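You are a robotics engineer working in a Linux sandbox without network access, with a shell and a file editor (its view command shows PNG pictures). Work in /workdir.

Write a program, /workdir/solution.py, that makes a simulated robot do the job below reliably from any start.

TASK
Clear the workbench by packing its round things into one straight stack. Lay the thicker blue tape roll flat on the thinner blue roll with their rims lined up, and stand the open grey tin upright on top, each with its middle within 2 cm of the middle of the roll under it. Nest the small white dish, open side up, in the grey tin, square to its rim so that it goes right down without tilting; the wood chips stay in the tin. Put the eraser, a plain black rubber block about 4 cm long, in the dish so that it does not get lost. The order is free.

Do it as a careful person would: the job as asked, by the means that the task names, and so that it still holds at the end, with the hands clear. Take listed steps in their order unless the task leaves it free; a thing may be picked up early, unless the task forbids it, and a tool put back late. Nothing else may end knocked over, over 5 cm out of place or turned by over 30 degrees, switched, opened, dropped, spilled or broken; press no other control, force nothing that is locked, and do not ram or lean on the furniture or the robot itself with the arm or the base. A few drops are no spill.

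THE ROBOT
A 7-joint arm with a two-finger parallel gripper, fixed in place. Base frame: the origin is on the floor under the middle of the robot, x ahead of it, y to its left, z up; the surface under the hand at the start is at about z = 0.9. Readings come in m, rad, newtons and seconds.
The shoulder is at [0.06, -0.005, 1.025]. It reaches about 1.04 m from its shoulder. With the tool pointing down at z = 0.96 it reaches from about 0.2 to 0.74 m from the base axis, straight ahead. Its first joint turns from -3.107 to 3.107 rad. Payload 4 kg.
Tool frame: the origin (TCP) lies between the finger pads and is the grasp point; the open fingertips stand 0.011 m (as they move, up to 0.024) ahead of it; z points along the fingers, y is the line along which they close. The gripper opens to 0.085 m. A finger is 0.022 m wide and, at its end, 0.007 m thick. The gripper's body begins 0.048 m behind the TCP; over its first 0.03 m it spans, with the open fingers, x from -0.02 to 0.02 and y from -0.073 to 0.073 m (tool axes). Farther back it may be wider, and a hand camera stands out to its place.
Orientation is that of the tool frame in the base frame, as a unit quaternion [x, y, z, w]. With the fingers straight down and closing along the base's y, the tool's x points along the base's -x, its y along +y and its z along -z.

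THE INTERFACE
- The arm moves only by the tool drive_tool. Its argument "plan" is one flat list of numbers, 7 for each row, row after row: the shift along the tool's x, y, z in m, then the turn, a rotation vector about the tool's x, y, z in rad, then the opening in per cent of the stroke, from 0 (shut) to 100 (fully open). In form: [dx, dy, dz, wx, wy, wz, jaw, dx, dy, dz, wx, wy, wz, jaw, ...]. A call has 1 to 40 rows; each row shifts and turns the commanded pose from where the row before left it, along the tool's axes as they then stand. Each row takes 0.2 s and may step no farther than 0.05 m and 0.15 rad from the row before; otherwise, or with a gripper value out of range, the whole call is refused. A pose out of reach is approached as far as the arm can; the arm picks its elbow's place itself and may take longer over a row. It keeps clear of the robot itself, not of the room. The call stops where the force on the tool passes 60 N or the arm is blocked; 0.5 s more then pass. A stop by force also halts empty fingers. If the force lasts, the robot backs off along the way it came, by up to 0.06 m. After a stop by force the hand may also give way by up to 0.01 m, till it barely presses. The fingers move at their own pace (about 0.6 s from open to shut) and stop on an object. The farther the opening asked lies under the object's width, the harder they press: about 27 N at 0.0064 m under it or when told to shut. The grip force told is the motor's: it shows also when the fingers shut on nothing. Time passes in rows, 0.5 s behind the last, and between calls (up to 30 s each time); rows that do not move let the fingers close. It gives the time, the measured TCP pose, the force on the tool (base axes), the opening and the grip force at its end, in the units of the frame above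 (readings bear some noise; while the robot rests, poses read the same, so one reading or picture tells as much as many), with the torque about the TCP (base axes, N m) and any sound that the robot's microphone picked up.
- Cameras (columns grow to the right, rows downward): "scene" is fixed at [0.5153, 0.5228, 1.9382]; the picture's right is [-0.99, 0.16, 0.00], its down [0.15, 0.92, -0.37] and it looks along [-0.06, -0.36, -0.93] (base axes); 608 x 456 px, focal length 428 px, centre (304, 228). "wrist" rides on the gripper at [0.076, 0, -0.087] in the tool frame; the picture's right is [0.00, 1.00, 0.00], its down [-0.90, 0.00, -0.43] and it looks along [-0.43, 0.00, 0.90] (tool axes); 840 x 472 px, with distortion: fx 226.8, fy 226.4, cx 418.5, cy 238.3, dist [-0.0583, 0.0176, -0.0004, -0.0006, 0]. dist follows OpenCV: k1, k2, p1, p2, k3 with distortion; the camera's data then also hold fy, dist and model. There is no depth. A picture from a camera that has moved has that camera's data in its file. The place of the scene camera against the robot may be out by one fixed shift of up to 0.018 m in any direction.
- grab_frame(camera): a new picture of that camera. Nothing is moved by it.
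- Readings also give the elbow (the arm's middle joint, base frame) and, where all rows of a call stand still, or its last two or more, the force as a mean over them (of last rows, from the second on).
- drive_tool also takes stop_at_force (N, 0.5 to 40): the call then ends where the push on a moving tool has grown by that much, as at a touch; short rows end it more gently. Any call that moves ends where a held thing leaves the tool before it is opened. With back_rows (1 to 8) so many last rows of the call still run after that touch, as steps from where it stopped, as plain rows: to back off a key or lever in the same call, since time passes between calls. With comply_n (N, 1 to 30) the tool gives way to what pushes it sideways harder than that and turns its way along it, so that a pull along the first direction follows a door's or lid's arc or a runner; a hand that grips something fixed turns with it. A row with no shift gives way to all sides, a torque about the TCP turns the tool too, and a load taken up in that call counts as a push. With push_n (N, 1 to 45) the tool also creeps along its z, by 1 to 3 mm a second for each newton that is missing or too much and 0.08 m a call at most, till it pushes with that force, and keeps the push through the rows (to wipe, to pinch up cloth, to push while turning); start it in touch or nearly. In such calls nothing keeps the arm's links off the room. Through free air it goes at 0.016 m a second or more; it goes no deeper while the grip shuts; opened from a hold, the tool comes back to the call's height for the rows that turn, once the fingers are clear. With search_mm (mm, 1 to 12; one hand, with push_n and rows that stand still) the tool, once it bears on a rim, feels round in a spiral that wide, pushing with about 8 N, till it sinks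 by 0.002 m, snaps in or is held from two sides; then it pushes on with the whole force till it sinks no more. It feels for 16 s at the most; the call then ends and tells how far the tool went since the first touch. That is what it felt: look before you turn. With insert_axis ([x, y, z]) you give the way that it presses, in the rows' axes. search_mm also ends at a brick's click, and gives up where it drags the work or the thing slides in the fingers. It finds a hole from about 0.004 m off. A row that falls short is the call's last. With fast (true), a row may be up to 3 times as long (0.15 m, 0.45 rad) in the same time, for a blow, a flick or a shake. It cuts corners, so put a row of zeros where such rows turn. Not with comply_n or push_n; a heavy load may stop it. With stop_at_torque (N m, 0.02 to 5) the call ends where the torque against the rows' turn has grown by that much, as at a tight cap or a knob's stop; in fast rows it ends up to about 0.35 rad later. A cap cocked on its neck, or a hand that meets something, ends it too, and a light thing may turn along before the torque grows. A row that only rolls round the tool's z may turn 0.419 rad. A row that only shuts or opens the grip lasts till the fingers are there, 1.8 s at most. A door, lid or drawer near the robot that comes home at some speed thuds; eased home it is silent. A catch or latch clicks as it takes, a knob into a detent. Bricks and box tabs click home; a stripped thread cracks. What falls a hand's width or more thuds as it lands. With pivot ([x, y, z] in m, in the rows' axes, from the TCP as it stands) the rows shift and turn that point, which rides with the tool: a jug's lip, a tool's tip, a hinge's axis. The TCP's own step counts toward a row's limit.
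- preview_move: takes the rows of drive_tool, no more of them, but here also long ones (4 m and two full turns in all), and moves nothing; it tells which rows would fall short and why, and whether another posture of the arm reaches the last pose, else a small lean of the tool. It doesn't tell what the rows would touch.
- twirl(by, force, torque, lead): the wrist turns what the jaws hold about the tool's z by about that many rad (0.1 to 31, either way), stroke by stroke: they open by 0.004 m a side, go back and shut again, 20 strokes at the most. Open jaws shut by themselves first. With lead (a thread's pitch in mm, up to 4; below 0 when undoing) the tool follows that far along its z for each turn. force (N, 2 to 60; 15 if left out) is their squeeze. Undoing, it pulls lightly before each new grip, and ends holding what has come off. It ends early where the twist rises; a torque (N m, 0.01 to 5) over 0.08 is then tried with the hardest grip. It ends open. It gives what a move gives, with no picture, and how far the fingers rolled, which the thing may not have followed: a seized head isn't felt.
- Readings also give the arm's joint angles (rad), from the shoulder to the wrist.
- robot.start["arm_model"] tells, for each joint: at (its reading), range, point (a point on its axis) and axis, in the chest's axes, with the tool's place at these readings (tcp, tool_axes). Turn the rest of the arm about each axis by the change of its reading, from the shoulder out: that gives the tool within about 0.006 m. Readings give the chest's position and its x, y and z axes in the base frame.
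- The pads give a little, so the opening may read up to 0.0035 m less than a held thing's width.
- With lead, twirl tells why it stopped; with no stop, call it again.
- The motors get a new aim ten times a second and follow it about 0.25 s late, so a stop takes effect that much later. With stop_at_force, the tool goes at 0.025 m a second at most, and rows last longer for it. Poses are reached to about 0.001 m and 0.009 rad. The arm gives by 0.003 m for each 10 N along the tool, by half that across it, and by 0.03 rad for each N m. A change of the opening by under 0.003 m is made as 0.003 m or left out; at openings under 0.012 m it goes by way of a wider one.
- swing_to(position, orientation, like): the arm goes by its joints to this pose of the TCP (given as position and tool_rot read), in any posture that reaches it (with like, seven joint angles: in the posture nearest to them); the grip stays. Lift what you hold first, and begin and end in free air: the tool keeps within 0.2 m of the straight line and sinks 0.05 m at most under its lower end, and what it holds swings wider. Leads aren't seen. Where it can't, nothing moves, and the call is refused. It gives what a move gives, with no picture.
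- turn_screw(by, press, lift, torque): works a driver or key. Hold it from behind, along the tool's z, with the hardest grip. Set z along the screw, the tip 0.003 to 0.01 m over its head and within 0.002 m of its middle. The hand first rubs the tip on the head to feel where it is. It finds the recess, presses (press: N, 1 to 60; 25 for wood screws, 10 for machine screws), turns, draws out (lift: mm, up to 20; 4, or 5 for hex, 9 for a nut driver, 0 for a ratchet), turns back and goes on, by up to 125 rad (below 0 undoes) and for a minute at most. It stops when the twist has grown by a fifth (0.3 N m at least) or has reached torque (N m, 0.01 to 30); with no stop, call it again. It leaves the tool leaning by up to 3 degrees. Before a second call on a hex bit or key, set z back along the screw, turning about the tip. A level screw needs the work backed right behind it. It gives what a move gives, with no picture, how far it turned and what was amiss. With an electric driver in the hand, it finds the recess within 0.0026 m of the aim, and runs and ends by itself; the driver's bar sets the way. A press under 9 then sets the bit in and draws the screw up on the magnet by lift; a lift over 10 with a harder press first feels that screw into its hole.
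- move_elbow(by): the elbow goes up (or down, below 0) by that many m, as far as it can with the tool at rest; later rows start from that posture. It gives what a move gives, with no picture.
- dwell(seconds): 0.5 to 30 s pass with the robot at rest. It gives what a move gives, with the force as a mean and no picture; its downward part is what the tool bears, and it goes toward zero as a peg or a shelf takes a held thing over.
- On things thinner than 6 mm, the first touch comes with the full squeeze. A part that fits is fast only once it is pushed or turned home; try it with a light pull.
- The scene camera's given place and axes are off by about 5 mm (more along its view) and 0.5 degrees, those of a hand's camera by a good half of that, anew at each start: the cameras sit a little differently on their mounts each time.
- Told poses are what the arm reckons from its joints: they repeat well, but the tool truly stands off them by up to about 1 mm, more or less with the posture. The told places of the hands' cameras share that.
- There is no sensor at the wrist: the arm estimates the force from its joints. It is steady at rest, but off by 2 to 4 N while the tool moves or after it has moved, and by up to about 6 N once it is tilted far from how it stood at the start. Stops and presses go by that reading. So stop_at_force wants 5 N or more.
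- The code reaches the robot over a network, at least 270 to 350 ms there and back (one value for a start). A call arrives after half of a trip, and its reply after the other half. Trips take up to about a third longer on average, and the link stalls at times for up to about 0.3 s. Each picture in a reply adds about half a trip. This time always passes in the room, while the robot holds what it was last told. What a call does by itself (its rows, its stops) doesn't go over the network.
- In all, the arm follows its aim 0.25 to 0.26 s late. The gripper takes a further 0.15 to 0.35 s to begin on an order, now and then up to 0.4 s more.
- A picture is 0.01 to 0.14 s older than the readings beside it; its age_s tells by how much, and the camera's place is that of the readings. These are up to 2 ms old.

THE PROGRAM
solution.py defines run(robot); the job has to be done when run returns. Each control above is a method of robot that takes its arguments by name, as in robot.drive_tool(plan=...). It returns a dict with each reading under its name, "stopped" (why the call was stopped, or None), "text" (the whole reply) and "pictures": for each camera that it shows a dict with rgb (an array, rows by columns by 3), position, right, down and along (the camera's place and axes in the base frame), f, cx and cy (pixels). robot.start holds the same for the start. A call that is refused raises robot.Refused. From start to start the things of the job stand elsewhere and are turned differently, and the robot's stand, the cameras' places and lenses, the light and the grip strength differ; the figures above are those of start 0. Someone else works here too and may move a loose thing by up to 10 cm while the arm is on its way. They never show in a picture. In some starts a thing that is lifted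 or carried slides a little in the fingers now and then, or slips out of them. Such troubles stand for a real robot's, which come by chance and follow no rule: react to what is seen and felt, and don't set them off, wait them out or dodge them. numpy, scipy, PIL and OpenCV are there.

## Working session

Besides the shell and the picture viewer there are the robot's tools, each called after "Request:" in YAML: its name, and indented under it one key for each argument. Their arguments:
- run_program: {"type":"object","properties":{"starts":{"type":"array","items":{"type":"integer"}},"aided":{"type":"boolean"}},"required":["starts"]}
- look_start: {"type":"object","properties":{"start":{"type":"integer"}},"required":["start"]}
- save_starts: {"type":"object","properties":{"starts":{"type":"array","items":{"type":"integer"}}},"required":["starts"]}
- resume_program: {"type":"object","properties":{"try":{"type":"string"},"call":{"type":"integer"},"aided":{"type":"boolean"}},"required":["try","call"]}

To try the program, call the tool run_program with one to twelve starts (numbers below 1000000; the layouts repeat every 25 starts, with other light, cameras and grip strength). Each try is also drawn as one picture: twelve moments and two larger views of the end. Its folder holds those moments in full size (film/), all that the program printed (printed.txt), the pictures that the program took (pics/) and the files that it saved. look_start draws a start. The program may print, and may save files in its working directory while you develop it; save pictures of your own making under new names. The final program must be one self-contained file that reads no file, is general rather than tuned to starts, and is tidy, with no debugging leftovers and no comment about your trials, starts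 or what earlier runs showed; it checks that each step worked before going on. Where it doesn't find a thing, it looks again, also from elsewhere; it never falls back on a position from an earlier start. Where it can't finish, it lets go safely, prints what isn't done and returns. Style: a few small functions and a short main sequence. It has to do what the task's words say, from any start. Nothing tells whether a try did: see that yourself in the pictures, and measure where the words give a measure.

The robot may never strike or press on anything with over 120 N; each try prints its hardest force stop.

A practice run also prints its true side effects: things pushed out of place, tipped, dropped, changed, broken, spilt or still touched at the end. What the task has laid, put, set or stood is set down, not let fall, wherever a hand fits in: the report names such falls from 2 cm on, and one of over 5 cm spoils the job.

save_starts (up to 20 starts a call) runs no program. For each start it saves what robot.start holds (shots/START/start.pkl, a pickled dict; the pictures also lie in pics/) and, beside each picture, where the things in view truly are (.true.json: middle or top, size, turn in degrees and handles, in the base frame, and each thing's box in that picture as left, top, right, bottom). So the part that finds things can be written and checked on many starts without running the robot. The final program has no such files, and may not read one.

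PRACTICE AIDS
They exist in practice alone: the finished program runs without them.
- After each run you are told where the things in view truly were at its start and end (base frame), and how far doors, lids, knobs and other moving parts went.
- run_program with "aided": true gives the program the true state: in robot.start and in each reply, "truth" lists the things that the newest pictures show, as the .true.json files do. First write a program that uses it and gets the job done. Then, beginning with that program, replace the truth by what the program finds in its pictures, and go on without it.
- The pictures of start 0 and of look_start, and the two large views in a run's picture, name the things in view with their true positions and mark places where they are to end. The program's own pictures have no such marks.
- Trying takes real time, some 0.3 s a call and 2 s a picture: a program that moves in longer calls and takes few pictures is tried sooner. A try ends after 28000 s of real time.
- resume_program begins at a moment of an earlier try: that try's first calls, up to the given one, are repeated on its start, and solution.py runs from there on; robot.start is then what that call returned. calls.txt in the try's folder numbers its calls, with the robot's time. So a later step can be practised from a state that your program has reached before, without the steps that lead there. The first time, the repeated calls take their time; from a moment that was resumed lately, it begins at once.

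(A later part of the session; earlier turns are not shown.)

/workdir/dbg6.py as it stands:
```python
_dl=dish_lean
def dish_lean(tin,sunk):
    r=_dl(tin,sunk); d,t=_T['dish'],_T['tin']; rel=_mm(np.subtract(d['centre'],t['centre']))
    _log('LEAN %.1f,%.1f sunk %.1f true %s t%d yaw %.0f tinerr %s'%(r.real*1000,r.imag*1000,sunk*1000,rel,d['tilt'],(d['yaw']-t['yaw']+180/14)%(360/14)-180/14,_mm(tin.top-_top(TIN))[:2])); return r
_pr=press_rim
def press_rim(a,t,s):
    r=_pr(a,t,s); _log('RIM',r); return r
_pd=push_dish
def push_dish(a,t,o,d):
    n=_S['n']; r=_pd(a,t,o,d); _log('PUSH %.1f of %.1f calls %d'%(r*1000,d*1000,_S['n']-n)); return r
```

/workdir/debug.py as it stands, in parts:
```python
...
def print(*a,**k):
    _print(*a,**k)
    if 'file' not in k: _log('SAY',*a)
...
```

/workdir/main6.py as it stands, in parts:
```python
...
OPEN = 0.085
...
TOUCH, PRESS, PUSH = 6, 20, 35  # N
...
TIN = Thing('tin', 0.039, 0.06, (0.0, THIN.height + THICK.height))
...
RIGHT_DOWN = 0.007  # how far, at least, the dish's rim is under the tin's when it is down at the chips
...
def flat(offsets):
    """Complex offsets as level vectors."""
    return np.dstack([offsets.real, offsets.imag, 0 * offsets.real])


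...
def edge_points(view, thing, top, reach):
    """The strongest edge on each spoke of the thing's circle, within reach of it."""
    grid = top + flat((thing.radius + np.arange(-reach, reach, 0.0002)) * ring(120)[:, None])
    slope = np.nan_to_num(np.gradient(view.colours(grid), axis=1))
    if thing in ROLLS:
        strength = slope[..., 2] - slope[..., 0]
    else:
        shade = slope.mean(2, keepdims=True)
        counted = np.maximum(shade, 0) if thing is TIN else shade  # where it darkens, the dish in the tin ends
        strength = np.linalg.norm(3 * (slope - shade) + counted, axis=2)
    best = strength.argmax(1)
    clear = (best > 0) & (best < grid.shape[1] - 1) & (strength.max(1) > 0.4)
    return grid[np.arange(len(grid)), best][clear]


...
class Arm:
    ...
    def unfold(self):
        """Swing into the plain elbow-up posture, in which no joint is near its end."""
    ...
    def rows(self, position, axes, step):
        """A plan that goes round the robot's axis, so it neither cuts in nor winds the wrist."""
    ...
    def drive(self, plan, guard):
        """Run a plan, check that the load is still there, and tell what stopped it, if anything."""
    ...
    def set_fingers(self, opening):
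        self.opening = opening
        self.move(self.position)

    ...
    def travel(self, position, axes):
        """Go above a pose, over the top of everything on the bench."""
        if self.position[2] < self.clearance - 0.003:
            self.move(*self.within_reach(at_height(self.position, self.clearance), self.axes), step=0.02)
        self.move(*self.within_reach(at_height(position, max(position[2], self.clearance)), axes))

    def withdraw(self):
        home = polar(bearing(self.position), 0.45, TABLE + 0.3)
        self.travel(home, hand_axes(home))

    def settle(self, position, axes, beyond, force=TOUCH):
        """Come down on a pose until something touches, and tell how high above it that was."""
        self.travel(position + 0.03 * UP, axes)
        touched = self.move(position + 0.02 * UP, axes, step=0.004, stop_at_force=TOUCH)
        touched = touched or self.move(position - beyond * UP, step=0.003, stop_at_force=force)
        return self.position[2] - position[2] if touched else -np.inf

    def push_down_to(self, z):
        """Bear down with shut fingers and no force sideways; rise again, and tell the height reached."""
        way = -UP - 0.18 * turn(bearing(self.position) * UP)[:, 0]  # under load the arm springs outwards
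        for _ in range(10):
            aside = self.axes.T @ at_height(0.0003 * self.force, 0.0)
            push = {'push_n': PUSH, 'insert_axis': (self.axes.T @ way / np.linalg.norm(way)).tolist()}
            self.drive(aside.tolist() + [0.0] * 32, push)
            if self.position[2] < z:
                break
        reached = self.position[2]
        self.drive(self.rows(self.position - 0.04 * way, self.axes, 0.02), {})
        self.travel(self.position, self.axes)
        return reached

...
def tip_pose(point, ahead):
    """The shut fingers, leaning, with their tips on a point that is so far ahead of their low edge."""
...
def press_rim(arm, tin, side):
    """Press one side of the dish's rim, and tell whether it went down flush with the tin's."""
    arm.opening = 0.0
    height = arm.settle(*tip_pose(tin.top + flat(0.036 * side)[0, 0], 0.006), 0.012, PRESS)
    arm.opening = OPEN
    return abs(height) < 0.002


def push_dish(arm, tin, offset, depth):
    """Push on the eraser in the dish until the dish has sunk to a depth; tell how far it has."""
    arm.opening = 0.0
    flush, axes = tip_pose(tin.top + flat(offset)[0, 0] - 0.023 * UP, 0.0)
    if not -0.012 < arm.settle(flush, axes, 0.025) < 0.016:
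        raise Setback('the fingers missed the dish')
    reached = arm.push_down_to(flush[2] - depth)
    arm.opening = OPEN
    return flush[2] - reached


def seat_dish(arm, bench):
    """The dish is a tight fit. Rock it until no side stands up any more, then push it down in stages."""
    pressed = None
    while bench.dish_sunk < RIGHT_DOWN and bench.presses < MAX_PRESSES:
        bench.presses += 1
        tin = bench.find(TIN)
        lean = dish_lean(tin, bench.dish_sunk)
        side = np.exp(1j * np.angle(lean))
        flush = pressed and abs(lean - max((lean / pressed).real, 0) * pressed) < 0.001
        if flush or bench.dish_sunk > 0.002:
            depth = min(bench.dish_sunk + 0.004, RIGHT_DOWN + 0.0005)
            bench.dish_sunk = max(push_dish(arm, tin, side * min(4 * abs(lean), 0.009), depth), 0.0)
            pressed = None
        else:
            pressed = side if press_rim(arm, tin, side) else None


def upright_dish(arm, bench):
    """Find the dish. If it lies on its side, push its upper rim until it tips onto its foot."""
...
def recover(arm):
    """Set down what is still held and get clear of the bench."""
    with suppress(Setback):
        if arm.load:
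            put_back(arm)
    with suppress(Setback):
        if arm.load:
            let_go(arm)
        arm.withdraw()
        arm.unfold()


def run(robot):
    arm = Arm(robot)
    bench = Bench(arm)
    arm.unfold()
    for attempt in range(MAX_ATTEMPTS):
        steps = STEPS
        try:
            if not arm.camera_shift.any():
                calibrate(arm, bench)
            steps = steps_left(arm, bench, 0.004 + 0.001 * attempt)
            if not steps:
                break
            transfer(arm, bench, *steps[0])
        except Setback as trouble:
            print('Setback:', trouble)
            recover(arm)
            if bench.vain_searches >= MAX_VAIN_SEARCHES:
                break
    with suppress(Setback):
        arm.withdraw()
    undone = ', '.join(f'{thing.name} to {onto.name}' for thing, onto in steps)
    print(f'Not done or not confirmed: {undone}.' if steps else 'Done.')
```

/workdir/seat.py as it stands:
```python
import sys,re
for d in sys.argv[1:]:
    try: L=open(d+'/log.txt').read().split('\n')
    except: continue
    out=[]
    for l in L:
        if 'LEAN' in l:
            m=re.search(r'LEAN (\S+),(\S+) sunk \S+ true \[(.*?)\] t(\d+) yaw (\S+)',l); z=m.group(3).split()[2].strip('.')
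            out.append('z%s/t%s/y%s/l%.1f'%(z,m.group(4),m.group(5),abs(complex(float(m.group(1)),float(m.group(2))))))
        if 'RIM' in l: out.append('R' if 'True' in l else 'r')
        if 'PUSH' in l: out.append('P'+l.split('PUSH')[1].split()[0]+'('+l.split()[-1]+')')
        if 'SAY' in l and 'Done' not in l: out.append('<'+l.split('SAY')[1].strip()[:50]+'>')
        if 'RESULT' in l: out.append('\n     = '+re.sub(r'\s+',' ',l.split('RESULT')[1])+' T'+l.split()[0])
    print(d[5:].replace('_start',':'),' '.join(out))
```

```bash
cd /workdir; sed -n 405,425p main6.py; python3 seat.py runs/079*; cat runs/079_start4007/log.txt | grep -n -A8 "LEAN" | sed -n 1,90p | cut -c1-200
```

```text
                raise Setback(stopped)
            if miss < 0.003:  # the next rows start from the commanded pose, not the measured one
                self.position, self.axes = position, axes
            if miss < 0.007:
                return False
        raise Setback('the arm fell short')

    def set_fingers(self, opening):
        self.opening = opening
        self.move(self.position)

    def within_reach(self, position, axes):
        """This pose, leaned as far as the reach demands and the load allows."""
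        sideways = hand_axes(position)[:, 1]
        tilt = least_tilt(lambda t: reachable(position, turn(t * sideways) @ axes))
        if self.keeps_level() and tilt > 0.05:
            raise Setback(f'cannot carry the {self.load.thing.name} that far')
        return position, turn(tilt * sideways) @ axes

    def travel(self, position, axes):
        """Go above a pose, over the top of everything on the bench."""
079:4002 z13/t1/y-0/l0.8 R z12/t1/y-0/l0.6 P4.3(10) z7/t1/y-0/l0.9 P7.9(13) 
     =  thick roll [ 2. 2. 37.] t0 tin [ 2. -7. 54.] t0 dish [ 0. -1. 4.] t1 eraser [-1. 1. -9.] t1 T254.2
079:4007 z15/t1/y10/l0.5 r z15/t3/y10/l2.1 r z16/t5/y8/l2.8 R z13/t10/y0/l5.3 r z12/t0/y0/l0.6 R z12/t3/y0/l1.3 r z11/t2/y0/l0.6 r z11/t1/y0/l0.8 r z11/t1/y0/l0.4 r z11/t1/y0/l0.5 R z11/t1/y0/l0.4 P4.5(15) z5/t2/y0/l0.7 P7.3(16) 
     =  thick roll [ 1. 0. 37.] t0 tin [ 3. -5. 54.] t0 dish [-1. 0. 3.] t3 eraser [ 1. -1. -9.] t3 T391.3
079:4028 z16/t0/y-11/l0.4 R z16/t3/y-11/l1.6 R z16/t6/y-10/l3.7 r z16/t9/y-6/l7.1 r z13/t5/y-1/l2.9 R z12/t3/y0/l1.2 R z12/t1/y0/l0.4 P4.2(9) z7/t1/y0/l0.6 P7.8(12) 
     =  thick roll [ 1. 0. 37.] t0 tin [ 4. -6. 54.] t0 dish [0. 0. 4.] t2 eraser [-1. -1. -8.] t2 T317.9
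079:4034 z16/t1/y12/l0.8 R z16/t4/y12/l2.1 R z16/t8/y10/l4.7 r z16/t6/y10/l3.5 R z16/t4/y8/l2.1 R z15/t5/y7/l3.1 R z13/t5/y2/l3.2 R z12/t3/y-1/l1.7 R z11/t1/y-1/l0.8 P4.4(13) z7/t1/y0/l0.4 P7.7(15) 
     =  thick roll [ 0. 4. 37.] t0 tin [ 2. -4. 54.] t0 dish [ 1. -1. 4.] t2 eraser [-1. 2. -8.] t2 T366.0
079:4038 z12/t3/y0/l1.6 R z11/t1/y0/l0.9 P4.7(11) z6/t1/y0/l1.0 P7.6(12) 
     =  thick roll [ 2. 0. 37.] t0 tin [ 3. -5. 54.] t0 dish [-1. 0. 4.] t1 eraser [-1. -1. -8.] t1 T252.6
079:4047 z12/t1/y-0/l0.5 R z11/t1/y-0/l0.3 P4.3(11) z6/t1/y-0/l0.5 P7.7(12) 
     =  thick roll [-1. 0. 37.] t0 tin [ 3. -6. 54.] t0 dish [0. 0. 4.] t2 eraser [ 1. 1. -9.] t2 T267.8
117:165.8 LEAN 0.4,-0.3 sunk 0.0 true [ 0. -1. 15.] t1 yaw 10 tinerr [ 1.8 -0.4]
118-167.9   mv 90   [0.8201 0.0579 1.0392] F [-0.4, -0.2, -0.9] w 0.0 g 21.5 held None j [ 0.2  0.9  0.5  0.5 -0.4  1.4  0.1]  
119-170.5   mv 91 G [0.8201 0.0586 1.0044] F [0.4, -0.9, 0.5] w 0.0 g 21.4 held None j [ 0.2  1.   0.5  0.6 -0.5  1.3  0.2]  
120-173.6   mv 92 G [0.8202 0.0582 0.9892] F [-1.9, -1.9, 16.9] w 0.0 g 18.0 held None j [ 0.2  0.9  0.5  0.7 -0.5  1.2  0.2]  
121-173.6 SETTLE 4.7 -
122-173.6 RIM False
123-175.6   mv 93   [0.8212 0.0588 1.023 ] F [-0.2, -2.3, 1.8] w 0.0851 g 0.1 held None j [ 0.2  0.9  0.5  0.5 -0.4  1.3  0.1]  
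124-176.6   mv 94   [0.8194 0.0572 1.0387] F [0.2, -1.1, 0.6] w 0.0851 g 0.0 held None j [ 0.2  0.9  0.5  0.6 -0.4  1.3  0.1]  
125-178.8   mv 95   [0.7134 0.0711 1.0398] F [-0.1, -0.7, 2.6] w 0.0851 g 0.1 held None j [ 0.2  0.9  0.5  0.6 -0.4  1.7  0.1]  
--
128:178.8 LEAN -1.5,1.5 sunk 0.0 true [-1.  1. 15.] t3 yaw 10 tinerr [ 0.9 -0.1]
129-181.0   mv 97   [0.7697 0.1042 1.0391] F [-1.0, -0.9, 1.4] w 0.0 g 22.4 held None j [ 0.3  0.9  0.5  0.5 -0.4  1.5  0.1]  
130-183.8   mv 98 G [0.7697 0.1039 1.0043] F [-0.5, -3.1, 1.8] w 0.0 g 22.1 held None j [ 0.3  0.9  0.5  0.6 -0.4  1.5  0.1]  
131-186.9   mv 99 G [0.7704 0.1045 0.9872] F [-3.7, -2.7, 16.0] w 0.0 g 17.9 held None j [ 0.3  0.9  0.5  0.7 -0.4  1.4  0.2]  
132-186.9 SETTLE 2.4 -
133-186.9 RIM False
134-188.8   mv 100   [0.7705 0.1047 1.0254] F [0.0, -1.3, 1.7] w 0.0851 g 0.0 held None j [ 0.3  0.9  0.5  0.6 -0.4  1.4  0.2]  
135-190.6   mv 101   [0.771  0.1044 1.0405] F [-0.1, -2.1, 2.7] w 0.0851 g 0.1 held None j [ 0.3  0.9  0.5  0.6 -0.4  1.5  0.1]  
136-192.0   mv 102   [0.7137 0.0703 1.041 ] F [2.9, -1.2, -0.1] w 0.0851 g 0.1 held None j [ 0.2  0.9  0.5  0.5 -0.4  1.7  0.1]  
--
139:192.0 LEAN 1.9,-2.0 sunk 0.0 true [ 2. -2. 16.] t5 yaw 8 tinerr [ 2.2 -0.7]
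140-194.6   mv 104   [0.8177 0.0527 1.0403] F [-0.8, -1.9, 0.6] w 0.0 g 22.6 held None j [ 0.2  0.9  0.5  0.5 -0.4  1.4  0.1]  
141-197.3   mv 105 G [0.8183 0.0532 1.005 ] F [-0.3, -2.0, 2.5] w 0.0 g 23.1 held None j [ 0.2  0.9  0.5  0.6 -0.4  1.3  0.1]  
142-200.7 MOVED tin [0.795, 0.08, 0.93] [0.804, 0.071, 0.93] tilt 0 tcp before 0.083 after 0.066
143-200.7 MOVED dish [0.797, 0.078, 0.946] [0.802, 0.074, 0.943] tilt 10 tcp before 0.067 after 0.051
144-200.7 MOVED eraser [0.797, 0.078, 0.937] [0.802, 0.073, 0.934] tilt 10 tcp before 0.075 after 0.059
145-200.7   mv 106 G [0.8185 0.0525 0.9852] F [2.1, -1.9, 1.1] w 0.0 g 23.3 held None j [ 0.2  0.9  0.5  0.7 -0.5  1.2  0.2] stopped in row 11: the force on the tool changed by as much  
146-200.7 SETTLE 0.7 -
147-200.7 RIM True
--
152:204.1 LEAN -2.3,4.8 sunk 0.0 true [-2.  3. 13.] t10 yaw 0 tinerr [ 1.3 -0. ]
153-206.2   mv 110   [0.7883 0.1041 1.0412] F [-1.8, -1.9, 0.4] w 0.0 g 20.4 held None j [ 0.3  0.9  0.5  0.5 -0.4  1.4  0.1]  
154-209.0   mv 111 G [0.7881 0.1039 1.0061] F [-1.0, -1.1, 0.7] w 0.0 g 20.1 held None j [ 0.3  0.9  0.5  0.6 -0.4  1.4  0.1]  
155-212.0   mv 112 G [0.7876 0.1043 0.9873] F [-4.8, -1.5, 15.0] w 0.0 g 18.1 held None j [ 0.3  0.9  0.5  0.7 -0.4  1.3  0.2]  
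156-212.0 SETTLE 2.5 -
157-212.0 RIM False
158-213.4   mv 113   [0.7883 0.1034 1.027 ] F [-1.8, -0.9, 0.2] w 0.0851 g 0.1 held None j [ 0.3  0.9  0.5  0.5 -0.4  1.4  0.1]  
159-214.5   mv 114   [0.7877 0.1042 1.0386] F [0.0, -1.5, 0.5] w 0.0851 g 0.0 held None j [ 0.3  0.9  0.5  0.5 -0.4  1.4  0.1]  
160-215.7   mv 115   [0.7213 0.0622 1.0396] F [-0.1, -2.3, 4.0] w 0.0851 g 0.1 held None j [ 0.2  0.9  0.5  0.6 -0.4  1.7  0.1]  
--
163:215.7 LEAN 0.5,-0.3 sunk 0.0 true [ 0.  0. 12.] t0 yaw 0 tinerr [1.8 0.3]
164-217.6   mv 117   [0.8354 0.0526 1.0398] F [-0.1, 0.4, 1.4] w 0.0 g 22.2 held None j [ 0.2  0.9  0.5  0.5 -0.4  1.3  0.1]  
165-220.3   mv 118 G [0.8351 0.0528 1.0032] F [-1.6, -0.2, 0.4] w 0.0 g 22.7 held None j [ 0.2  1.   0.5  0.6 -0.5  1.3  0.1]  
166-223.3   mv 119 G [0.8358 0.0526 0.9863] F [-2.1, -0.7, 15.6] w 0.0 g 23.1 held None j [ 0.2  0.9  0.5  0.7 -0.5  1.2  0.2]  
167-223.3 SETTLE 1.9 -
168-223.3 RIM True
169-224.9   mv 120   [0.8362 0.0532 1.0245] F [-1.7, -1.4, 1.8] w 0.0851 g 0.1 held None j [ 0.2  0.9  0.5  0.5 -0.4  1.3  0.1]  
170-226.7   mv 121   [0.8361 0.0531 1.0399] F [-2.0, -0.5, 0.4] w 0.0851 g 0.0 held None j [ 0.2  0.9  0.5  0.5 -0.4  1.3  0.1]  
171-228.1   mv 122   [0.7232 0.0594 1.0404] F [-0.2, -2.0, 1.5] w 0.0851 g 0.0 held None j [ 0.2  0.9  0.5  0.5 -0.4  1.7  0.1]  
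--
174:228.1 LEAN -0.9,0.9 sunk 0.0 true [ 0.  0. 12.] t3 yaw 0 tinerr [ 1.4 -0.4]
175-230.3   mv 124   [0.78   0.0937 1.0393] F [0.4, -1.4, 0.8] w 0.0 g 22.4 held None j [ 0.2  0.9  0.5  0.5 -0.4  1.5  0.1]  
176-233.7   mv 125 G [0.78   0.094  1.0062] F [0.9, -2.0, 0.8] w 0.0 g 22.4 held None j [ 0.3  0.9  0.5  0.6 -0.4  1.4  0.2]  
177-236.7   mv 126 G [0.78   0.0944 0.9872] F [-2.4, -2.3, 15.9] w 0.0 g 18.2 held None j [ 0.3  0.9  0.5  0.7 -0.4  1.3  0.2]  
178-236.7 SETTLE 2.4 -
179-236.7 RIM False
180-238.1   mv 127   [0.7806 0.0936 1.0255] F [-0.1, -1.5, 0.7] w 0.0851 g 0.0 held None j [ 0.2  0.9  0.5  0.5 -0.4  1.5  0.1]  
181-239.1   mv 128   [0.7805 0.0943 1.0393] F [0.6, -3.1, -1.5] w 0.0851 g 0.1 held None j [ 0.2  0.9  0.5  0.5 -0.4  1.5  0.1]  
182-240.3   mv 129   [0.7227 0.0607 1.041 ] F [0.7, -1.6, 2.1] w 0.0851 g 0.1 held None j [ 0.2  0.9  0.5  0.5 -0.4  1.7  0.1]  
--
185:240.3 LEAN -0.3,0.5 sunk 0.0 true [-1.  0. 11.] t2 yaw 0 tinerr [ 0.9 -0.1]
186-242.6   mv 131   [0.7855 0.1001 1.0406] F [-2.1, -1.1, 1.2] w 0.0 g 21.7 held None j [ 0.2  0.9  0.5  0.5 -0.4  1.5  0.1]  
187-245.4   mv 132 G [0.7861 0.1002 1.0055] F [0.8, -1.6, 1.8] w 0.0 g 22.8 held None j [ 0.3  0.9  0.5  0.6 -0.4  1.4  0.2]  
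188-248.4   mv 133 G [0.7861 0.0997 0.9873] F [-4.5, -0.9, 15.5] w 0.0 g 17.4 held None j [ 0.3  0.9  0.5  0.7 -0.4  1.3  0.2]  
189-248.4 SETTLE 2.5 -
190-248.4 RIM False
191-249.8 MOVED tin [0.805, 0.069, 0.93] [0.807, 0.06, 0.93] tilt 0 tcp before 0.068 after 0.102
192-249.8 MOVED dish [0.805, 0.069, 0.941] [0.807, 0.06, 0.941] tilt 1 tcp before 0.059 after 0.092
193-249.8 MOVED eraser [0.805, 0.067, 0.933] [0.807, 0.059, 0.933] tilt 1 tcp before 0.066 after 0.100
--
199:252.8 LEAN -0.7,0.4 sunk 0.0 true [ 0.  0. 11.] t1 yaw 0 tinerr [ 1.3 -0.3]
200-255.0   mv 138   [0.7766 0.0781 1.0401] F [-0.3, -2.3, 0.2] w 0.0 g 22.6 held None j [ 0.2  0.9  0.5  0.5 -0.4  1.5  0.1]  
201-257.7   mv 139 G [0.777  0.0785 1.0051] F [-1.0, -2.0, 0.4] w 0.0 g 22.9 held None j [ 0.2  0.9  0.5  0.6 -0.4  1.4  0.1]  
202-260.7   mv 140 G [0.7768 0.0785 0.9869] F [-5.8, -2.2, 16.8] w 0.0 g 18.4 held None j [ 0.2  0.9  0.5  0.7 -0.4  1.4  0.2]  
203-260.7 SETTLE 2.1 -
204-260.7 RIM False
205-262.7   mv 141   [0.777  0.0781 1.0257] F [-1.7, -0.7, 0.6] w 0.0851 g 0.1 held None j [ 0.2  0.9  0.5  0.6 -0.4  1.5  0.1]  
206-264.4   mv 142   [0.7764 0.0789 1.0416] F [-0.3, -0.6, 1.3] w 0.0851 g 0.1 held None j [ 0.2  0.9  0.5  0.5 -0.4  1.5  0.1]  
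207-265.9   mv 143   [0.7237 0.0532 1.0411] F [-1.4, -2.4, -0.3] w 0.0851 g 0.2 held None j [ 0.2  0.9  0.5  0.5 -0.4  1.7  0.1]  
--
210:265.9 LEAN -0.2,0.3 sunk 0.0 true [ 0.  0. 11.] t1 yaw 0 tinerr [1.3 0.4]
211-268.2   mv 145   [0.7839 0.088  1.0415] F [0.8, -1.0, 0.1] w 0.0 g 22.6 held None j [ 0.2  0.9  0.5  0.5 -0.4  1.5  0.1]  
212-270.8   mv 146 G [0.784  0.0875 1.0057] F [0.5, -0.8, 1.3] w 0.0 g 22.4 held None j [ 0.2  0.9  0.5  0.6 -0.4  1.4  0.1]  
213-273.8   mv 147 G [0.7839 0.0883 0.987 ] F [-4.1, -1.8, 14.6] w 0.0 g 17.7 held None j [ 0.3  0.9  0.5  0.7 -0.4  1.3  0.2]  
214-273.8 SETTLE 2.2 -
215-273.8 RIM False
216-275.7   mv 148   [0.7843 0.088  1.0275] F [-1.1, -3.0, 0.6] w 0.0851 g 0.2 held None j [ 0.2  0.9  0.5  0.5 -0.4  1.4  0.1]  
217-276.7   mv 149   [0.7843 0.0887 1.039 ] F [0.0, -2.3, 0.3] w 0.0851 g 0.1 held None j [ 0.2  0.9  0.5  0.5 -0.4  1.5  0.1]  
218-278.2   mv 150   [0.7242 0.0532 1.0398] F [0.0, -2.4, 1.3] w 0.0851 g 0.0 held None j [ 0.2  0.9  0.5  0.5 -0.4  1.7  0.1]  
--
```

```bash
cd /workdir; python3 tin_ds.py; python3 tin_e.py main6
```

```text
Counter({'flush': 478, 'empty': 155, 'flush-stack': 151, 'empty-held': 95, 'sunk': 46, 'empty-stack': 17, 'empty-stack-held': 14, 'sunk-stack': 12})
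empty        n 155 nospot 0 fail 0 wronglevel 0 xy [1.01 2.6  3.02] dz [ 0.63  3.4   5.14  7.01 10.95] share [0.68 0.72 0.82]
empty-held   n 95 nospot 0 fail 0 wronglevel 0 xy [1.03 2.07 3.1 ] dz [0.14 1.76 4.56 5.94 6.78] share [0.69 0.73 0.83]
empty-stack  n 17 nospot 0 fail 2 wronglevel 0 xy [2.01 3.04 3.44] dz [1.46 1.79 7.13 8.76 8.94] share [0.52 0.54 0.7 ]
empty-stack-held n 14 nospot 0 fail 0 wronglevel 0 xy [0.84 2.71 2.87] dz [-4.26 -4.02  2.07  5.69  5.7 ] share [0.62 0.64 0.8 ]
flush        n 478 nospot 0 fail 0 wronglevel 0 xy [1.23 2.54 5.5 ] dz [-11.42  -1.     1.06   3.97   5.55] share [0.6  0.88 0.97]
flush-stack  n 151 nospot 0 fail 7 wronglevel 0 xy [1.1  2.96 5.29] dz [-2.14 -0.52  0.78  8.67  9.91] share [0.47 0.58 0.86]
sunk         n 46 nospot 0 fail 0 wronglevel 0 xy [1.19 2.65 2.76] dz [-4.13 -3.6   0.36  2.48  3.63] share [0.66 0.69 0.78]
sunk-stack   n 12 nospot 0 fail 0 wronglevel 0 xy [0.84 2.41 2.47] dz [1.01 1.06 2.62 4.88 5.84] share [0.68 0.68 0.77]
```

```bash
cd /workdir; cp main6.py main6a.py; python3 - <<'E'
s=open('main6.py').read()
def rep(a,b):
    global s
    assert s.count(a)==1,(s.count(a),a)
    s=s.replace(a,b)
rep('''        counted = np.maximum(shade, 0) if thing is TIN else shade  # where it darkens, the dish in the tin ends
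        strength = np.linalg.norm(3 * (slope - shade) + counted, axis=2)
''','''        step = np.maximum(shade, 0) if thing is TIN else shade  # a step to dark is the nested dish's edge
        strength = np.linalg.norm(3 * (slope - shade) + step, axis=2)
''')
rep('''        """Bear down with shut fingers and no force sideways; rise again, and tell the height reached."""''',
    '''        """Bear down with no force sideways, let up again, and tell the height reached."""''')
rep('''        self.drive(self.rows(self.position - 0.04 * way, self.axes, 0.02), {})
        self.travel(self.position, self.axes)
''','''        self.drive(self.rows(self.position - 0.055 * way, self.axes, 0.02), {})
''')
rep('''    arm.opening = 0.0
    height = arm.settle(*tip_pose(tin.top + flat(0.036 * side)[0, 0], 0.006), 0.012, PRESS)
    arm.opening = OPEN
    return abs(height) < 0.002
''','''    height = arm.settle(*tip_pose(tin.top + flat(0.036 * side)[0, 0], 0.006), 0.012, PRESS)
    return -0.002 < height < 0.003
''')
rep('''    arm.opening = 0.0
    flush, axes = tip_pose(''','''    flush, axes = tip_pose(''')
rep('''    reached = arm.push_down_to(flush[2] - depth)
    arm.opening = OPEN
    return flush[2] - reached
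''','''    return flush[2] - arm.push_down_to(flush[2] - depth)
''')
rep('''        if flush or bench.dish_sunk > 0.002:
''','''        arm.opening = 0.0
        if flush or bench.dish_sunk > 0.002:
''')
rep('''            pressed = side if press_rim(arm, tin, side) else None
''','''            pressed = side if press_rim(arm, tin, side) else None
        arm.travel(arm.position, arm.axes)
        arm.opening = OPEN
''')
rep('''        arm.withdraw()
        arm.unfold()
''','''        arm.withdraw()
        arm.set_fingers(OPEN)
        arm.unfold()
''')
rep('''    undone = ', '.join(f'{thing.name} to {onto.name}' for thing, onto in steps)
    print(f'Not done or not confirmed: {undone}.' if steps else 'Done.')
''','''    report(steps, bench)
''')
rep('''def run(robot):
''','''def report(steps, bench):
    undone = [f'{thing.name} to {onto.name}' for thing, onto in steps]
    if bench.dish_sunk < RIGHT_DOWN:
        undone.append('dish right down')
    print(f"Not done or not confirmed: {', '.join(undone)}." if undone else 'Done.')


def run(robot):
''')
open('main6.py','w').write(s)
E
awk 'length>110{print FILENAME": "FNR": "length}' main6.py; python3 -m pyflakes main6.py 2>&1 | head; python3 -c "import main6"; diff main6a.py main6.py; cat main6.py debug.py dbg6.py > solution.py
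```

```text
python3.13: No module named pyflakes
256,257c256,257
<         counted = np.maximum(shade, 0) if thing is TIN else shade  # where it darkens, the dish in the tin ends
<         strength = np.linalg.norm(3 * (slope - shade) + counted, axis=2)
---
>         step = np.maximum(shade, 0) if thing is TIN else shade  # a step to dark is the nested dish's edge
>         strength = np.linalg.norm(3 * (slope - shade) + step, axis=2)
442c442
<         """Bear down with shut fingers and no force sideways; rise again, and tell the height reached."""
---
>         """Bear down with no force sideways, let up again, and tell the height reached."""
451,452c451
<         self.drive(self.rows(self.position - 0.04 * way, self.axes, 0.02), {})
<         self.travel(self.position, self.axes)
---
>         self.drive(self.rows(self.position - 0.055 * way, self.axes, 0.02), {})
641d639
<     arm.opening = 0.0
643,644c641
<     arm.opening = OPEN
<     return abs(height) < 0.002
---
>     return -0.002 < height < 0.003
649d645
<     arm.opening = 0.0
653,655c649
<     reached = arm.push_down_to(flush[2] - depth)
<     arm.opening = OPEN
<     return flush[2] - reached
---
>     return flush[2] - arm.push_down_to(flush[2] - depth)
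666a661
>         arm.opening = 0.0
672a668,669
>         arm.travel(arm.position, arm.axes)
>         arm.opening = OPEN
730a728
>         arm.set_fingers(OPEN)
733a732,738
> def report(steps, bench):
>     undone = [f'{thing.name} to {onto.name}' for thing, onto in steps]
>     if bench.dish_sunk < RIGHT_DOWN:
>         undone.append('dish right down')
>     print(f"Not done or not confirmed: {', '.join(undone)}." if undone else 'Done.')
> 
> 
754,755c759
<     undone = ', '.join(f'{thing.name} to {onto.name}' for thing, onto in steps)
<     print(f'Not done or not confirmed: {undone}.' if steps else 'Done.')
---
>     report(steps, bench)
```

Request:
run_program:
  starts: [4107,4110,4115,4119,4121,4124]
  aided: true

```text
start 4107: the program ran to its end; ended at 274 s after 147 calls; force stops 0; side effects: none; picture: runs/080_start4107/film.png
truly, at the start (base frame, m): blue masking tape roll middle [0.48, 0.37, 0.971], turned -45.0 degrees; masking tape middle [0.691, 0.308, 0.912], turned -52.0 degrees; scrap tin middle [0.794, 0.082, 0.93], turned -115.0 degrees; white oil dish middle [0.585, -0.007, 0.918], turned -112.0 degrees; black eraser middle [0.303, 0.592, 0.914], turned -39.0 degrees; fret spacing card middle [0.425, 0.211, 0.902], turned -107.0 degrees; mahogany offcut middle [0.228, 0.282, 0.933], turned -90.0 degrees; blue pencil middle [0.381, 0.32, 0.906], turned -117.0 degrees; outer handscrew handle middle [0.553, 0.333, 0.926], turned to -0.0 degrees (shut 0.0, open 360.0); wooden handscrew clamp middle [0.438, 0.387, 0.925], turned -108.0 degrees; inner handscrew handle middle [0.38, 0.39, 0.927], turned to -0.0 degrees (shut 0.0, open 360.0); blue bar clamp middle [0.46, -0.049, 0.734], turned -45.0 degrees;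 handscrew jaw middle [0.49, 0.386, 0.925], turned to -0.0 degrees (shut -12.0, open 38.0)
truly, at the end (base frame, m): blue masking tape roll middle [0.691, 0.312, 0.949], turned -57.0 degrees; masking tape middle [0.691, 0.308, 0.912], turned -52.0 degrees; scrap tin middle [0.693, 0.307, 1.003], turned -95.0 degrees; white oil dish middle [0.694, 0.307, 1.007], turned -69.0 degrees; black eraser middle [0.693, 0.308, 0.998], turned -136.0 degrees; fret spacing card middle [0.425, 0.211, 0.902], turned -107.0 degrees; outer handscrew handle middle [0.553, 0.333, 0.926], turned to -0.0 degrees (shut 0.0, open 360.0); blue pencil middle [0.381, 0.32, 0.906], turned -117.0 degrees; wooden handscrew clamp middle [0.438, 0.387, 0.925], turned -108.0 degrees; handscrew jaw middle [0.49, 0.386, 0.925], turned to -0.0 degrees (shut -12.0, open 38.0); inner handscrew handle middle [0.38, 0.39, 0.927], turned to 0.0 degrees (shut 0.0, open 360.0); mahogany offcut middle [0.228, 0.282, 0.933], turned -90.0 degrees; spiral notepad middle [0.336, 0.429, 0.905], turned -111.0 degrees; loose ebony fretboard middle [0.268, 0.483, 0.912], turned -132.0 degrees
truly, parts that move: outer handscrew handle turns from 0 (shut) to 360 (open) degrees: -0 at the start, -0 to -0 on the way, -0 at the end; inner handscrew handle turns from 0 (shut) to 360 (open) degrees: -0 at the start, -0 to -0 on the way, 0 at the end; handscrew jaw turns from -12 (shut) to 38 (open) degrees: -0 at the start, -0 to -0 on the way, -0 at the end
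Done.

start 4110: the program ran to its end; ended at 252 s after 145 calls; force stops 0; side effects: none; picture: runs/080_start4110/film.png
truly, at the start (base frame, m): blue masking tape roll middle [0.445, 0.405, 0.971], turned -45.0 degrees; masking tape middle [0.648, 0.204, 0.912], turned 134.0 degrees; scrap tin middle [0.718, 0.083, 0.93], turned 180.0 degrees; white oil dish middle [0.496, 0.037, 0.918], turned 32.0 degrees; black eraser middle [0.268, 0.627, 0.914], turned -39.0 degrees; fret spacing card middle [0.389, 0.246, 0.902], turned -107.0 degrees; mahogany offcut middle [0.193, 0.317, 0.933], turned -90.0 degrees; blue pencil middle [0.346, 0.356, 0.906], turned -117.0 degrees; outer handscrew handle middle [0.518, 0.369, 0.926], turned to -0.0 degrees (shut 0.0, open 360.0); wooden handscrew clamp middle [0.402, 0.422, 0.925], turned -108.0 degrees; inner handscrew handle middle [0.345, 0.425, 0.927], turned to -0.0 degrees (shut 0.0, open 360.0); handscrew jaw middle [0.455, 0.421, 0.925], turned to -0.0 degrees (shut -12.0, open 38.0)
truly, at the end (base frame, m): blue masking tape roll middle [0.649, 0.204, 0.949], turned -66.0 degrees; masking tape middle [0.648, 0.204, 0.912], turned 134.0 degrees; scrap tin middle [0.651, 0.199, 1.003], turned -166.0 degrees; white oil dish middle [0.651, 0.199, 1.007], turned 40.0 degrees; black eraser middle [0.649, 0.201, 0.999], turned -165.0 degrees; fret spacing card middle [0.389, 0.246, 0.902], turned -107.0 degrees; outer handscrew handle middle [0.518, 0.369, 0.926], turned to -0.0 degrees (shut 0.0, open 360.0); blue pencil middle [0.346, 0.356, 0.906], turned -117.0 degrees; handscrew jaw middle [0.455, 0.421, 0.925], turned to -0.0 degrees (shut -12.0, open 38.0); wooden handscrew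 clamp middle [0.402, 0.422, 0.925], turned -108.0 degrees; inner handscrew handle middle [0.345, 0.425, 0.927], turned to 0.0 degrees (shut 0.0, open 360.0); mahogany offcut middle [0.193, 0.317, 0.933], turned -90.0 degrees
truly, parts that move: outer handscrew handle turns from 0 (shut) to 360 (open) degrees: -0 at the start, -0 to -0 on the way, -0 at the end; inner handscrew handle turns from 0 (shut) to 360 (open) degrees: -0 at the start, -0 to -0 on the way, 0 at the end; handscrew jaw turns from -12 (shut) to 38 (open) degrees: -0 at the start, -0 to -0 on the way, -0 at the end; blue bar clamp pad slides from 0 (shut) to 25 (open) mm: -0 at the start, -0 to -0 on the way, -0 at the end; blue bar clamp jaw slides from 0 (shut) to 420 (open) mm: 0 at the start, 0 to 0 on the way, 0 at the end; blue bar clamp handle turns from 0 (shut) to 360 (open) degrees: -0 at the start, -0 to -0 on the way, -0 at the end; grey bar clamp jaw slides from 0 (shut) to 420 (open) mm: 0 at the start, 0 to 0 on the way, 0 at the end; grey bar clamp handle turns from 0 (shut) to 360 (open) degrees: 0 at the start, 0 to 0 on the way, 0 at the end
Done.

start 4115: the program ran to its end; ended at 246 s after 140 calls; force stops 0; side effects: none; picture: runs/080_start4115/film.png
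truly, at the start (base frame, m): blue masking tape roll middle [0.445, 0.405, 0.971], turned -45.0 degrees; masking tape middle [0.682, 0.099, 0.912], turned 50.0 degrees; scrap tin middle [0.517, 0.015, 0.93], turned -174.0 degrees; white oil dish middle [0.458, 0.125, 0.918], turned -142.0 degrees; black eraser middle [0.268, 0.627, 0.914], turned -39.0 degrees; fret spacing card middle [0.389, 0.246, 0.902], turned -107.0 degrees; blue pencil middle [0.346, 0.356, 0.906], turned -117.0 degrees; mahogany offcut middle [0.193, 0.317, 0.933], turned -90.0 degrees; wooden handscrew clamp middle [0.402, 0.422, 0.925], turned -108.0 degrees; inner handscrew handle middle [0.345, 0.425, 0.927], turned to -0.0 degrees (shut 0.0, open 360.0); outer handscrew handle middle [0.518, 0.369, 0.926], turned to -0.0 degrees (shut 0.0, open 360.0); handscrew jaw middle [0.455, 0.421, 0.925], turned to -0.0 degrees (shut -12.0, open 38.0); spiral notepad middle [0.301, 0.464, 0.905], turned -111.0 degrees; wood chip middle [0.515, 0.033, 0.908], turned -174.0 degrees; wood chip middle [0.517, 0.015, 0.908], turned -170.0 degrees; wood chip middle [0.519, -0.003, 0.908], turned -166.0 degrees
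truly, at the end (base frame, m): blue masking tape roll middle [0.682, 0.099, 0.949], turned -77.0 degrees; masking tape middle [0.682, 0.099, 0.912], turned 50.0 degrees; scrap tin middle [0.682, 0.094, 1.003], turned -168.0 degrees; white oil dish middle [0.682, 0.094, 1.007], turned -142.0 degrees; black eraser middle [0.681, 0.095, 0.998], turned -162.0 degrees; fret spacing card middle [0.389, 0.246, 0.902], turned -107.0 degrees; outer handscrew handle middle [0.518, 0.369, 0.926], turned to -0.0 degrees (shut 0.0, open 360.0); blue pencil middle [0.346, 0.356, 0.906], turned -117.0 degrees
truly, parts that move: inner handscrew handle turns from 0 (shut) to 360 (open) degrees: -0 at the start, -0 to -0 on the way, -0 at the end; outer handscrew handle turns from 0 (shut) to 360 (open) degrees: -0 at the start, -0 to -0 on the way, -0 at the end; handscrew jaw turns from -12 (shut) to 38 (open) degrees: -0 at the start, -0 to -0 on the way, -0 at the end
Done.

start 4119: the program ran to its end; ended at 331 s after 174 calls; force stops 0; side effects: none; picture: runs/080_start4119/film.png
truly, at the start (base frame, m): blue masking tape roll middle [0.48, 0.37, 0.971], turned -45.0 degrees; masking tape middle [0.682, 0.298, 0.912], turned -45.0 degrees; scrap tin middle [0.747, -0.009, 0.93], turned 165.0 degrees; white oil dish middle [0.528, 0.032, 0.918], turned 82.0 degrees; black eraser middle [0.303, 0.592, 0.914], turned -39.0 degrees; fret spacing card middle [0.425, 0.211, 0.902], turned -107.0 degrees
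truly, at the end (base frame, m): blue masking tape roll middle [0.685, 0.299, 0.949], turned -60.0 degrees; masking tape middle [0.682, 0.298, 0.912], turned -45.0 degrees; scrap tin middle [0.687, 0.294, 1.003], turned -170.0 degrees; white oil dish middle [0.687, 0.294, 1.006], turned 113.0 degrees; black eraser middle [0.686, 0.293, 0.998], turned -140.0 degrees; fret spacing card middle [0.425, 0.211, 0.902], turned -107.0 degrees; outer handscrew handle middle [0.553, 0.333, 0.926], turned to 0.0 degrees (shut 0.0, open 360.0); blue pencil middle [0.381, 0.32, 0.906], turned -117.0 degrees; wooden handscrew clamp middle [0.438, 0.387, 0.925], turned -108.0 degrees; handscrew jaw middle [0.49, 0.386, 0.925], turned to -0.0 degrees (shut -12.0, open 38.0); inner handscrew handle middle [0.38, 0.39, 0.927], turned to -0.0 degrees (shut 0.0, open 360.0); mahogany offcut middle [0.228, 0.282, 0.933], turned -90.0 degrees; spiral notepad middle [0.336, 0.429, 0.905], turned -111.0 degrees
truly, parts that move: outer handscrew handle turns from 0 (shut) to 360 (open) degrees: -0 at the start, -0 to -0 on the way, 0 at the end; handscrew jaw turns from -12 (shut) to 38 (open) degrees: -0 at the start, -0 to -0 on the way, -0 at the end; inner handscrew handle turns from 0 (shut) to 360 (open) degrees: -0 at the start, -0 to -0 on the way, -0 at the end
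Setback: the dish slipped out of the fingers
Done.

start 4121: the program ran to its end; ended at 350 s after 194 calls; force stops 0; side effects: none; picture: runs/080_start4121/film.png
truly, at the start (base frame, m): blue masking tape roll middle [0.516, 0.405, 0.971], turned -45.0 degrees; masking tape middle [0.784, 0.308, 0.912], turned -15.0 degrees; scrap tin middle [0.751, -0.107, 0.93], turned -134.0 degrees; white oil dish middle [0.68, 0.16, 0.918], turned -23.0 degrees; black eraser middle [0.338, 0.627, 0.914], turned -39.0 degrees; mahogany offcut middle [0.263, 0.317, 0.933], turned -90.0 degrees; blue pencil middle [0.416, 0.356, 0.906], turned -117.0 degrees; inner handscrew handle middle [0.416, 0.425, 0.927], turned to -0.0 degrees (shut 0.0, open 360.0); loose ebony fretboard middle [0.303, 0.518, 0.912], turned -132.0 degrees; spiral notepad middle [0.371, 0.464, 0.905], turned -111.0 degrees; green bench mat middle [0.282, 0.519, 0.901], turned -45.0 degrees; fret spacing card middle [0.46, 0.246, 0.902], turned -107.0 degrees; wooden handscrew clamp middle [0.473, 0.422, 0.925], turned -108.0 degrees; guitar neck middle [0.076, 0.552, 0.976], turned 63.0 degrees; small glue bottle middle [0.281, 0.555, 0.911], turned -133.0 degrees; handscrew jaw middle [0.525, 0.421, 0.925], turned to -0.0 degrees (shut -12.0, open 38.0)
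truly, at the end (base frame, m): blue masking tape roll middle [0.784, 0.308, 0.949], turned -61.0 degrees; masking tape middle [0.784, 0.308, 0.912], turned -15.0 degrees; scrap tin middle [0.786, 0.303, 1.003], turned -101.0 degrees; white oil dish middle [0.786, 0.303, 1.008], turned -24.0 degrees; black eraser middle [0.785, 0.3, 0.999], turned -167.0 degrees; fret spacing card middle [0.46, 0.246, 0.902], turned -107.0 degrees; blue pencil middle [0.416, 0.356, 0.906], turned -117.0 degrees; outer handscrew handle middle [0.588, 0.369, 0.926], turned to -0.0 degrees (shut 0.0, open 360.0); mahogany offcut middle [0.263, 0.317, 0.933], turned -90.0 degrees; wooden handscrew clamp middle [0.473, 0.422, 0.925], turned -108.0 degrees; handscrew jaw middle [0.525, 0.421, 0.925], turned to -0.0 degrees (shut -12.0, open 38.0); inner handscrew handle middle [0.416, 0.425, 0.927], turned to 0.0 degrees (shut 0.0, open 360.0); spiral notepad middle [0.371, 0.464, 0.905], turned -111.0 degrees
truly, parts that move: inner handscrew handle turns from 0 (shut) to 360 (open) degrees: -0 at the start, -0 to -0 on the way, 0 at the end; handscrew jaw turns from -12 (shut) to 38 (open) degrees: -0 at the start, -0 to -0 on the way, -0 at the end; outer handscrew handle turns from 0 (shut) to 360 (open) degrees: -0 at the start, -0 to -0 on the way, -0 at the end
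Done.

start 4124: the program ran to its end; ended at 324 s after 178 calls; force stops 0; side effects: none; picture: runs/080_start4124/film.png
truly, at the start (base frame, m): blue masking tape roll middle [0.516, 0.405, 0.971], turned -45.0 degrees; masking tape middle [0.831, 0.273, 0.912], turned -123.0 degrees; scrap tin middle [0.729, -0.135, 0.93], turned -43.0 degrees; white oil dish middle [0.589, 0.073, 0.918], turned 68.0 degrees; black eraser middle [0.338, 0.627, 0.914], turned -39.0 degrees; fret spacing card middle [0.46, 0.246, 0.902], turned -107.0 degrees; mahogany offcut middle [0.263, 0.317, 0.933], turned -90.0 degrees; blue pencil middle [0.416, 0.356, 0.906], turned -117.0 degrees; wooden handscrew clamp middle [0.473, 0.422, 0.925], turned -108.0 degrees; outer handscrew handle middle [0.588, 0.369, 0.926], turned to -0.0 degrees (shut 0.0, open 360.0); inner handscrew handle middle [0.416, 0.425, 0.927], turned to -0.0 degrees (shut 0.0, open 360.0); handscrew jaw middle [0.525, 0.421, 0.925], turned to -0.0 degrees (shut -12.0, open 38.0); spiral notepad middle [0.371, 0.464, 0.905], turned -111.0 degrees
truly, at the end (base frame, m): blue masking tape roll middle [0.832, 0.272, 0.949], turned -61.0 degrees; masking tape middle [0.831, 0.273, 0.912], turned -123.0 degrees; scrap tin middle [0.833, 0.268, 1.003], turned -14.0 degrees; white oil dish middle [0.833, 0.268, 1.007], turned 89.0 degrees; black eraser middle [0.832, 0.267, 0.998], turned -151.0 degrees; fret spacing card middle [0.46, 0.246, 0.902], turned -107.0 degrees; outer handscrew handle middle [0.588, 0.369, 0.926], turned to -0.0 degrees (shut 0.0, open 360.0); blue pencil middle [0.416, 0.356, 0.906], turned -117.0 degrees; mahogany offcut middle [0.263, 0.317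, 0.933], turned -90.0 degrees; wooden handscrew clamp middle [0.473, 0.422, 0.925], turned -108.0 degrees; handscrew jaw middle [0.525, 0.421, 0.925], turned to -0.0 degrees (shut -12.0, open 38.0); inner handscrew handle middle [0.416, 0.425, 0.927], turned to -0.0 degrees (shut 0.0, open 360.0); spiral notepad middle [0.371, 0.464, 0.905], turned -111.0 degrees
truly, parts that move: outer handscrew handle turns from 0 (shut) to 360 (open) degrees: -0 at the start, -0 to -0 on the way, -0 at the end; inner handscrew handle turns from 0 (shut) to 360 (open) degrees: -0 at the start, -0 to -0 on the way, -0 at the end; handscrew jaw turns from -12 (shut) to 38 (open) degrees: -0 at the start, -0 to -0 on the way, -0 at the end
Done.
```

```bash
cd /workdir; python3 seat.py runs/080*; grep -h MOVED runs/080*/log.txt | cut -c1-150 | head -40
```

```text
080:4107 z13/t6/y-1/l3.8 R z12/t1/y0/l0.1 P4.2(11) z6/t1/y0/l0.7 P7.1(14) 
     =  thick roll [ 0. 4. 37.] t0 tin [ 2. -5. 54.] t0 dish [1. 0. 4.] t4 eraser [-1. 1. -9.] t4 T274.3
080:4110 z12/t1/y0/l1.1 R z12/t1/y0/l0.6 P4.7(9) z7/t1/y0/l0.2 P7.9(10) 
     =  thick roll [ 1. 0. 37.] t0 tin [ 2. -5. 54.] t0 dish [0. 0. 4.] t1 eraser [-2. 2. -8.] t1 T252.2
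080:4115 z12/t3/y-1/l1.7 R z11/t1/y-1/l0.9 P4.7(9) z7/t1/y-1/l0.4 P7.9(10) 
     =  thick roll [ 0. 0. 37.] t0 tin [ 0. -5. 54.] t0 dish [0. 0. 4.] t1 eraser [-1. 1. -9.] t1 T246.0
080:4119 <Setback: the dish slipped out of the fingers> z15/t4/y-7/l2.1 R z14/t7/y-4/l4.3 R z12/t5/y0/l3.0 R z12/t1/y0/l0.8 P4.1(9) z6/t2/y0/l1.6 P7.9(11) 
     =  thick roll [ 3. 1. 37.] t0 tin [ 2. -5. 54.] t0 dish [0. 0. 3.] t2 eraser [-1. -1. -8.] t2 T330.6
080:4121 z16/t1/y11/l1.2 R z16/t4/y10/l2.5 R z16/t6/y10/l5.1 R z16/t9/y7/l5.8 r z15/t4/y6/l1.8 R z14/t5/y3/l3.2 R z12/t4/y-0/l2.2 R z11/t1/y-0/l0.8 P4.6(8) z7/t2/y-0/l0.5 P7.6(9) 
     =  thick roll [ 0. 0. 37.] t0 tin [ 2. -5. 54.] t0 dish [0. 0. 5.] t2 eraser [-1. -3. -9.] t2 T349.8
080:4124 z16/t2/y-10/l2.5 R z15/t5/y-9/l3.2 r z15/t4/y-9/l2.9 R z15/t5/y-6/l3.8 R z13/t5/y-1/l3.1 R z12/t1/y0/l0.9 P4.0(8) z7/t2/y0/l0.7 P8.0(11) 
     =  thick roll [ 1. -1. 37.] t0 tin [ 1. -4. 54.] t0 dish [0. 0. 4.] t2 eraser [-1. -1. -9.] t2 T324.2
159.7 MOVED dish [0.792, 0.083, 0.961] [0.793, 0.083, 0.943] tilt 6 tcp before 0.018 after 0.018
159.7 MOVED eraser [0.791, 0.085, 0.953] [0.791, 0.085, 0.934] tilt 6 tcp before 0.026 after 0.026
125.0 MOVED eraser [0.495, 0.038, 0.916] [0.495, 0.038, 0.91] tilt 0 tcp before 0.027 after 0.027
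156.4 MOVED dish [0.719, 0.083, 0.957] [0.718, 0.082, 0.942] tilt 1 tcp before 0.020 after 0.020
156.4 MOVED eraser [0.719, 0.085, 0.949] [0.717, 0.084, 0.933] tilt 1 tcp before 0.028 after 0.028
152.2 MOVED dish [0.518, 0.016, 0.957] [0.517, 0.015, 0.942] tilt 3 tcp before 0.019 after 0.019
152.2 MOVED eraser [0.517, 0.017, 0.948] [0.516, 0.016, 0.933] tilt 3 tcp before 0.028 after 0.028
191.2 MOVED dish [0.748, -0.01, 0.96] [0.748, -0.01, 0.945] tilt 4 tcp before 0.018 after 0.018
191.2 MOVED eraser [0.747, -0.011, 0.952] [0.747, -0.011, 0.937] tilt 4 tcp before 0.026 after 0.026
219.6 MOVED eraser [0.745, -0.006, 0.936] [0.748, -0.011, 0.934] tilt 6 tcp before 0.076 after 0.059
169.9 MOVED dish [0.751, -0.107, 0.958] [0.751, -0.107, 0.946] tilt 1 tcp before 0.019 after 0.019
169.9 MOVED eraser [0.75, -0.109, 0.95] [0.75, -0.109, 0.937] tilt 1 tcp before 0.027 after 0.027
209.7 MOVED eraser [0.753, -0.108, 0.937] [0.746, -0.11, 0.938] tilt 10 tcp before 0.076 after 0.059
235.8 MOVED eraser [0.748, -0.109, 0.936] [0.754, -0.108, 0.936] tilt 5 tcp before 0.075 after 0.056
170.0 MOVED dish [0.728, -0.135, 0.959] [0.729, -0.134, 0.946] tilt 2 tcp before 0.018 after 0.018
170.0 MOVED eraser [0.728, -0.134, 0.95] [0.728, -0.134, 0.937] tilt 2 tcp before 0.027 after 0.027
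222.2 MOVED eraser [0.731, -0.134, 0.936] [0.725, -0.134, 0.936] tilt 11 tcp before 0.077 after 0.059
```

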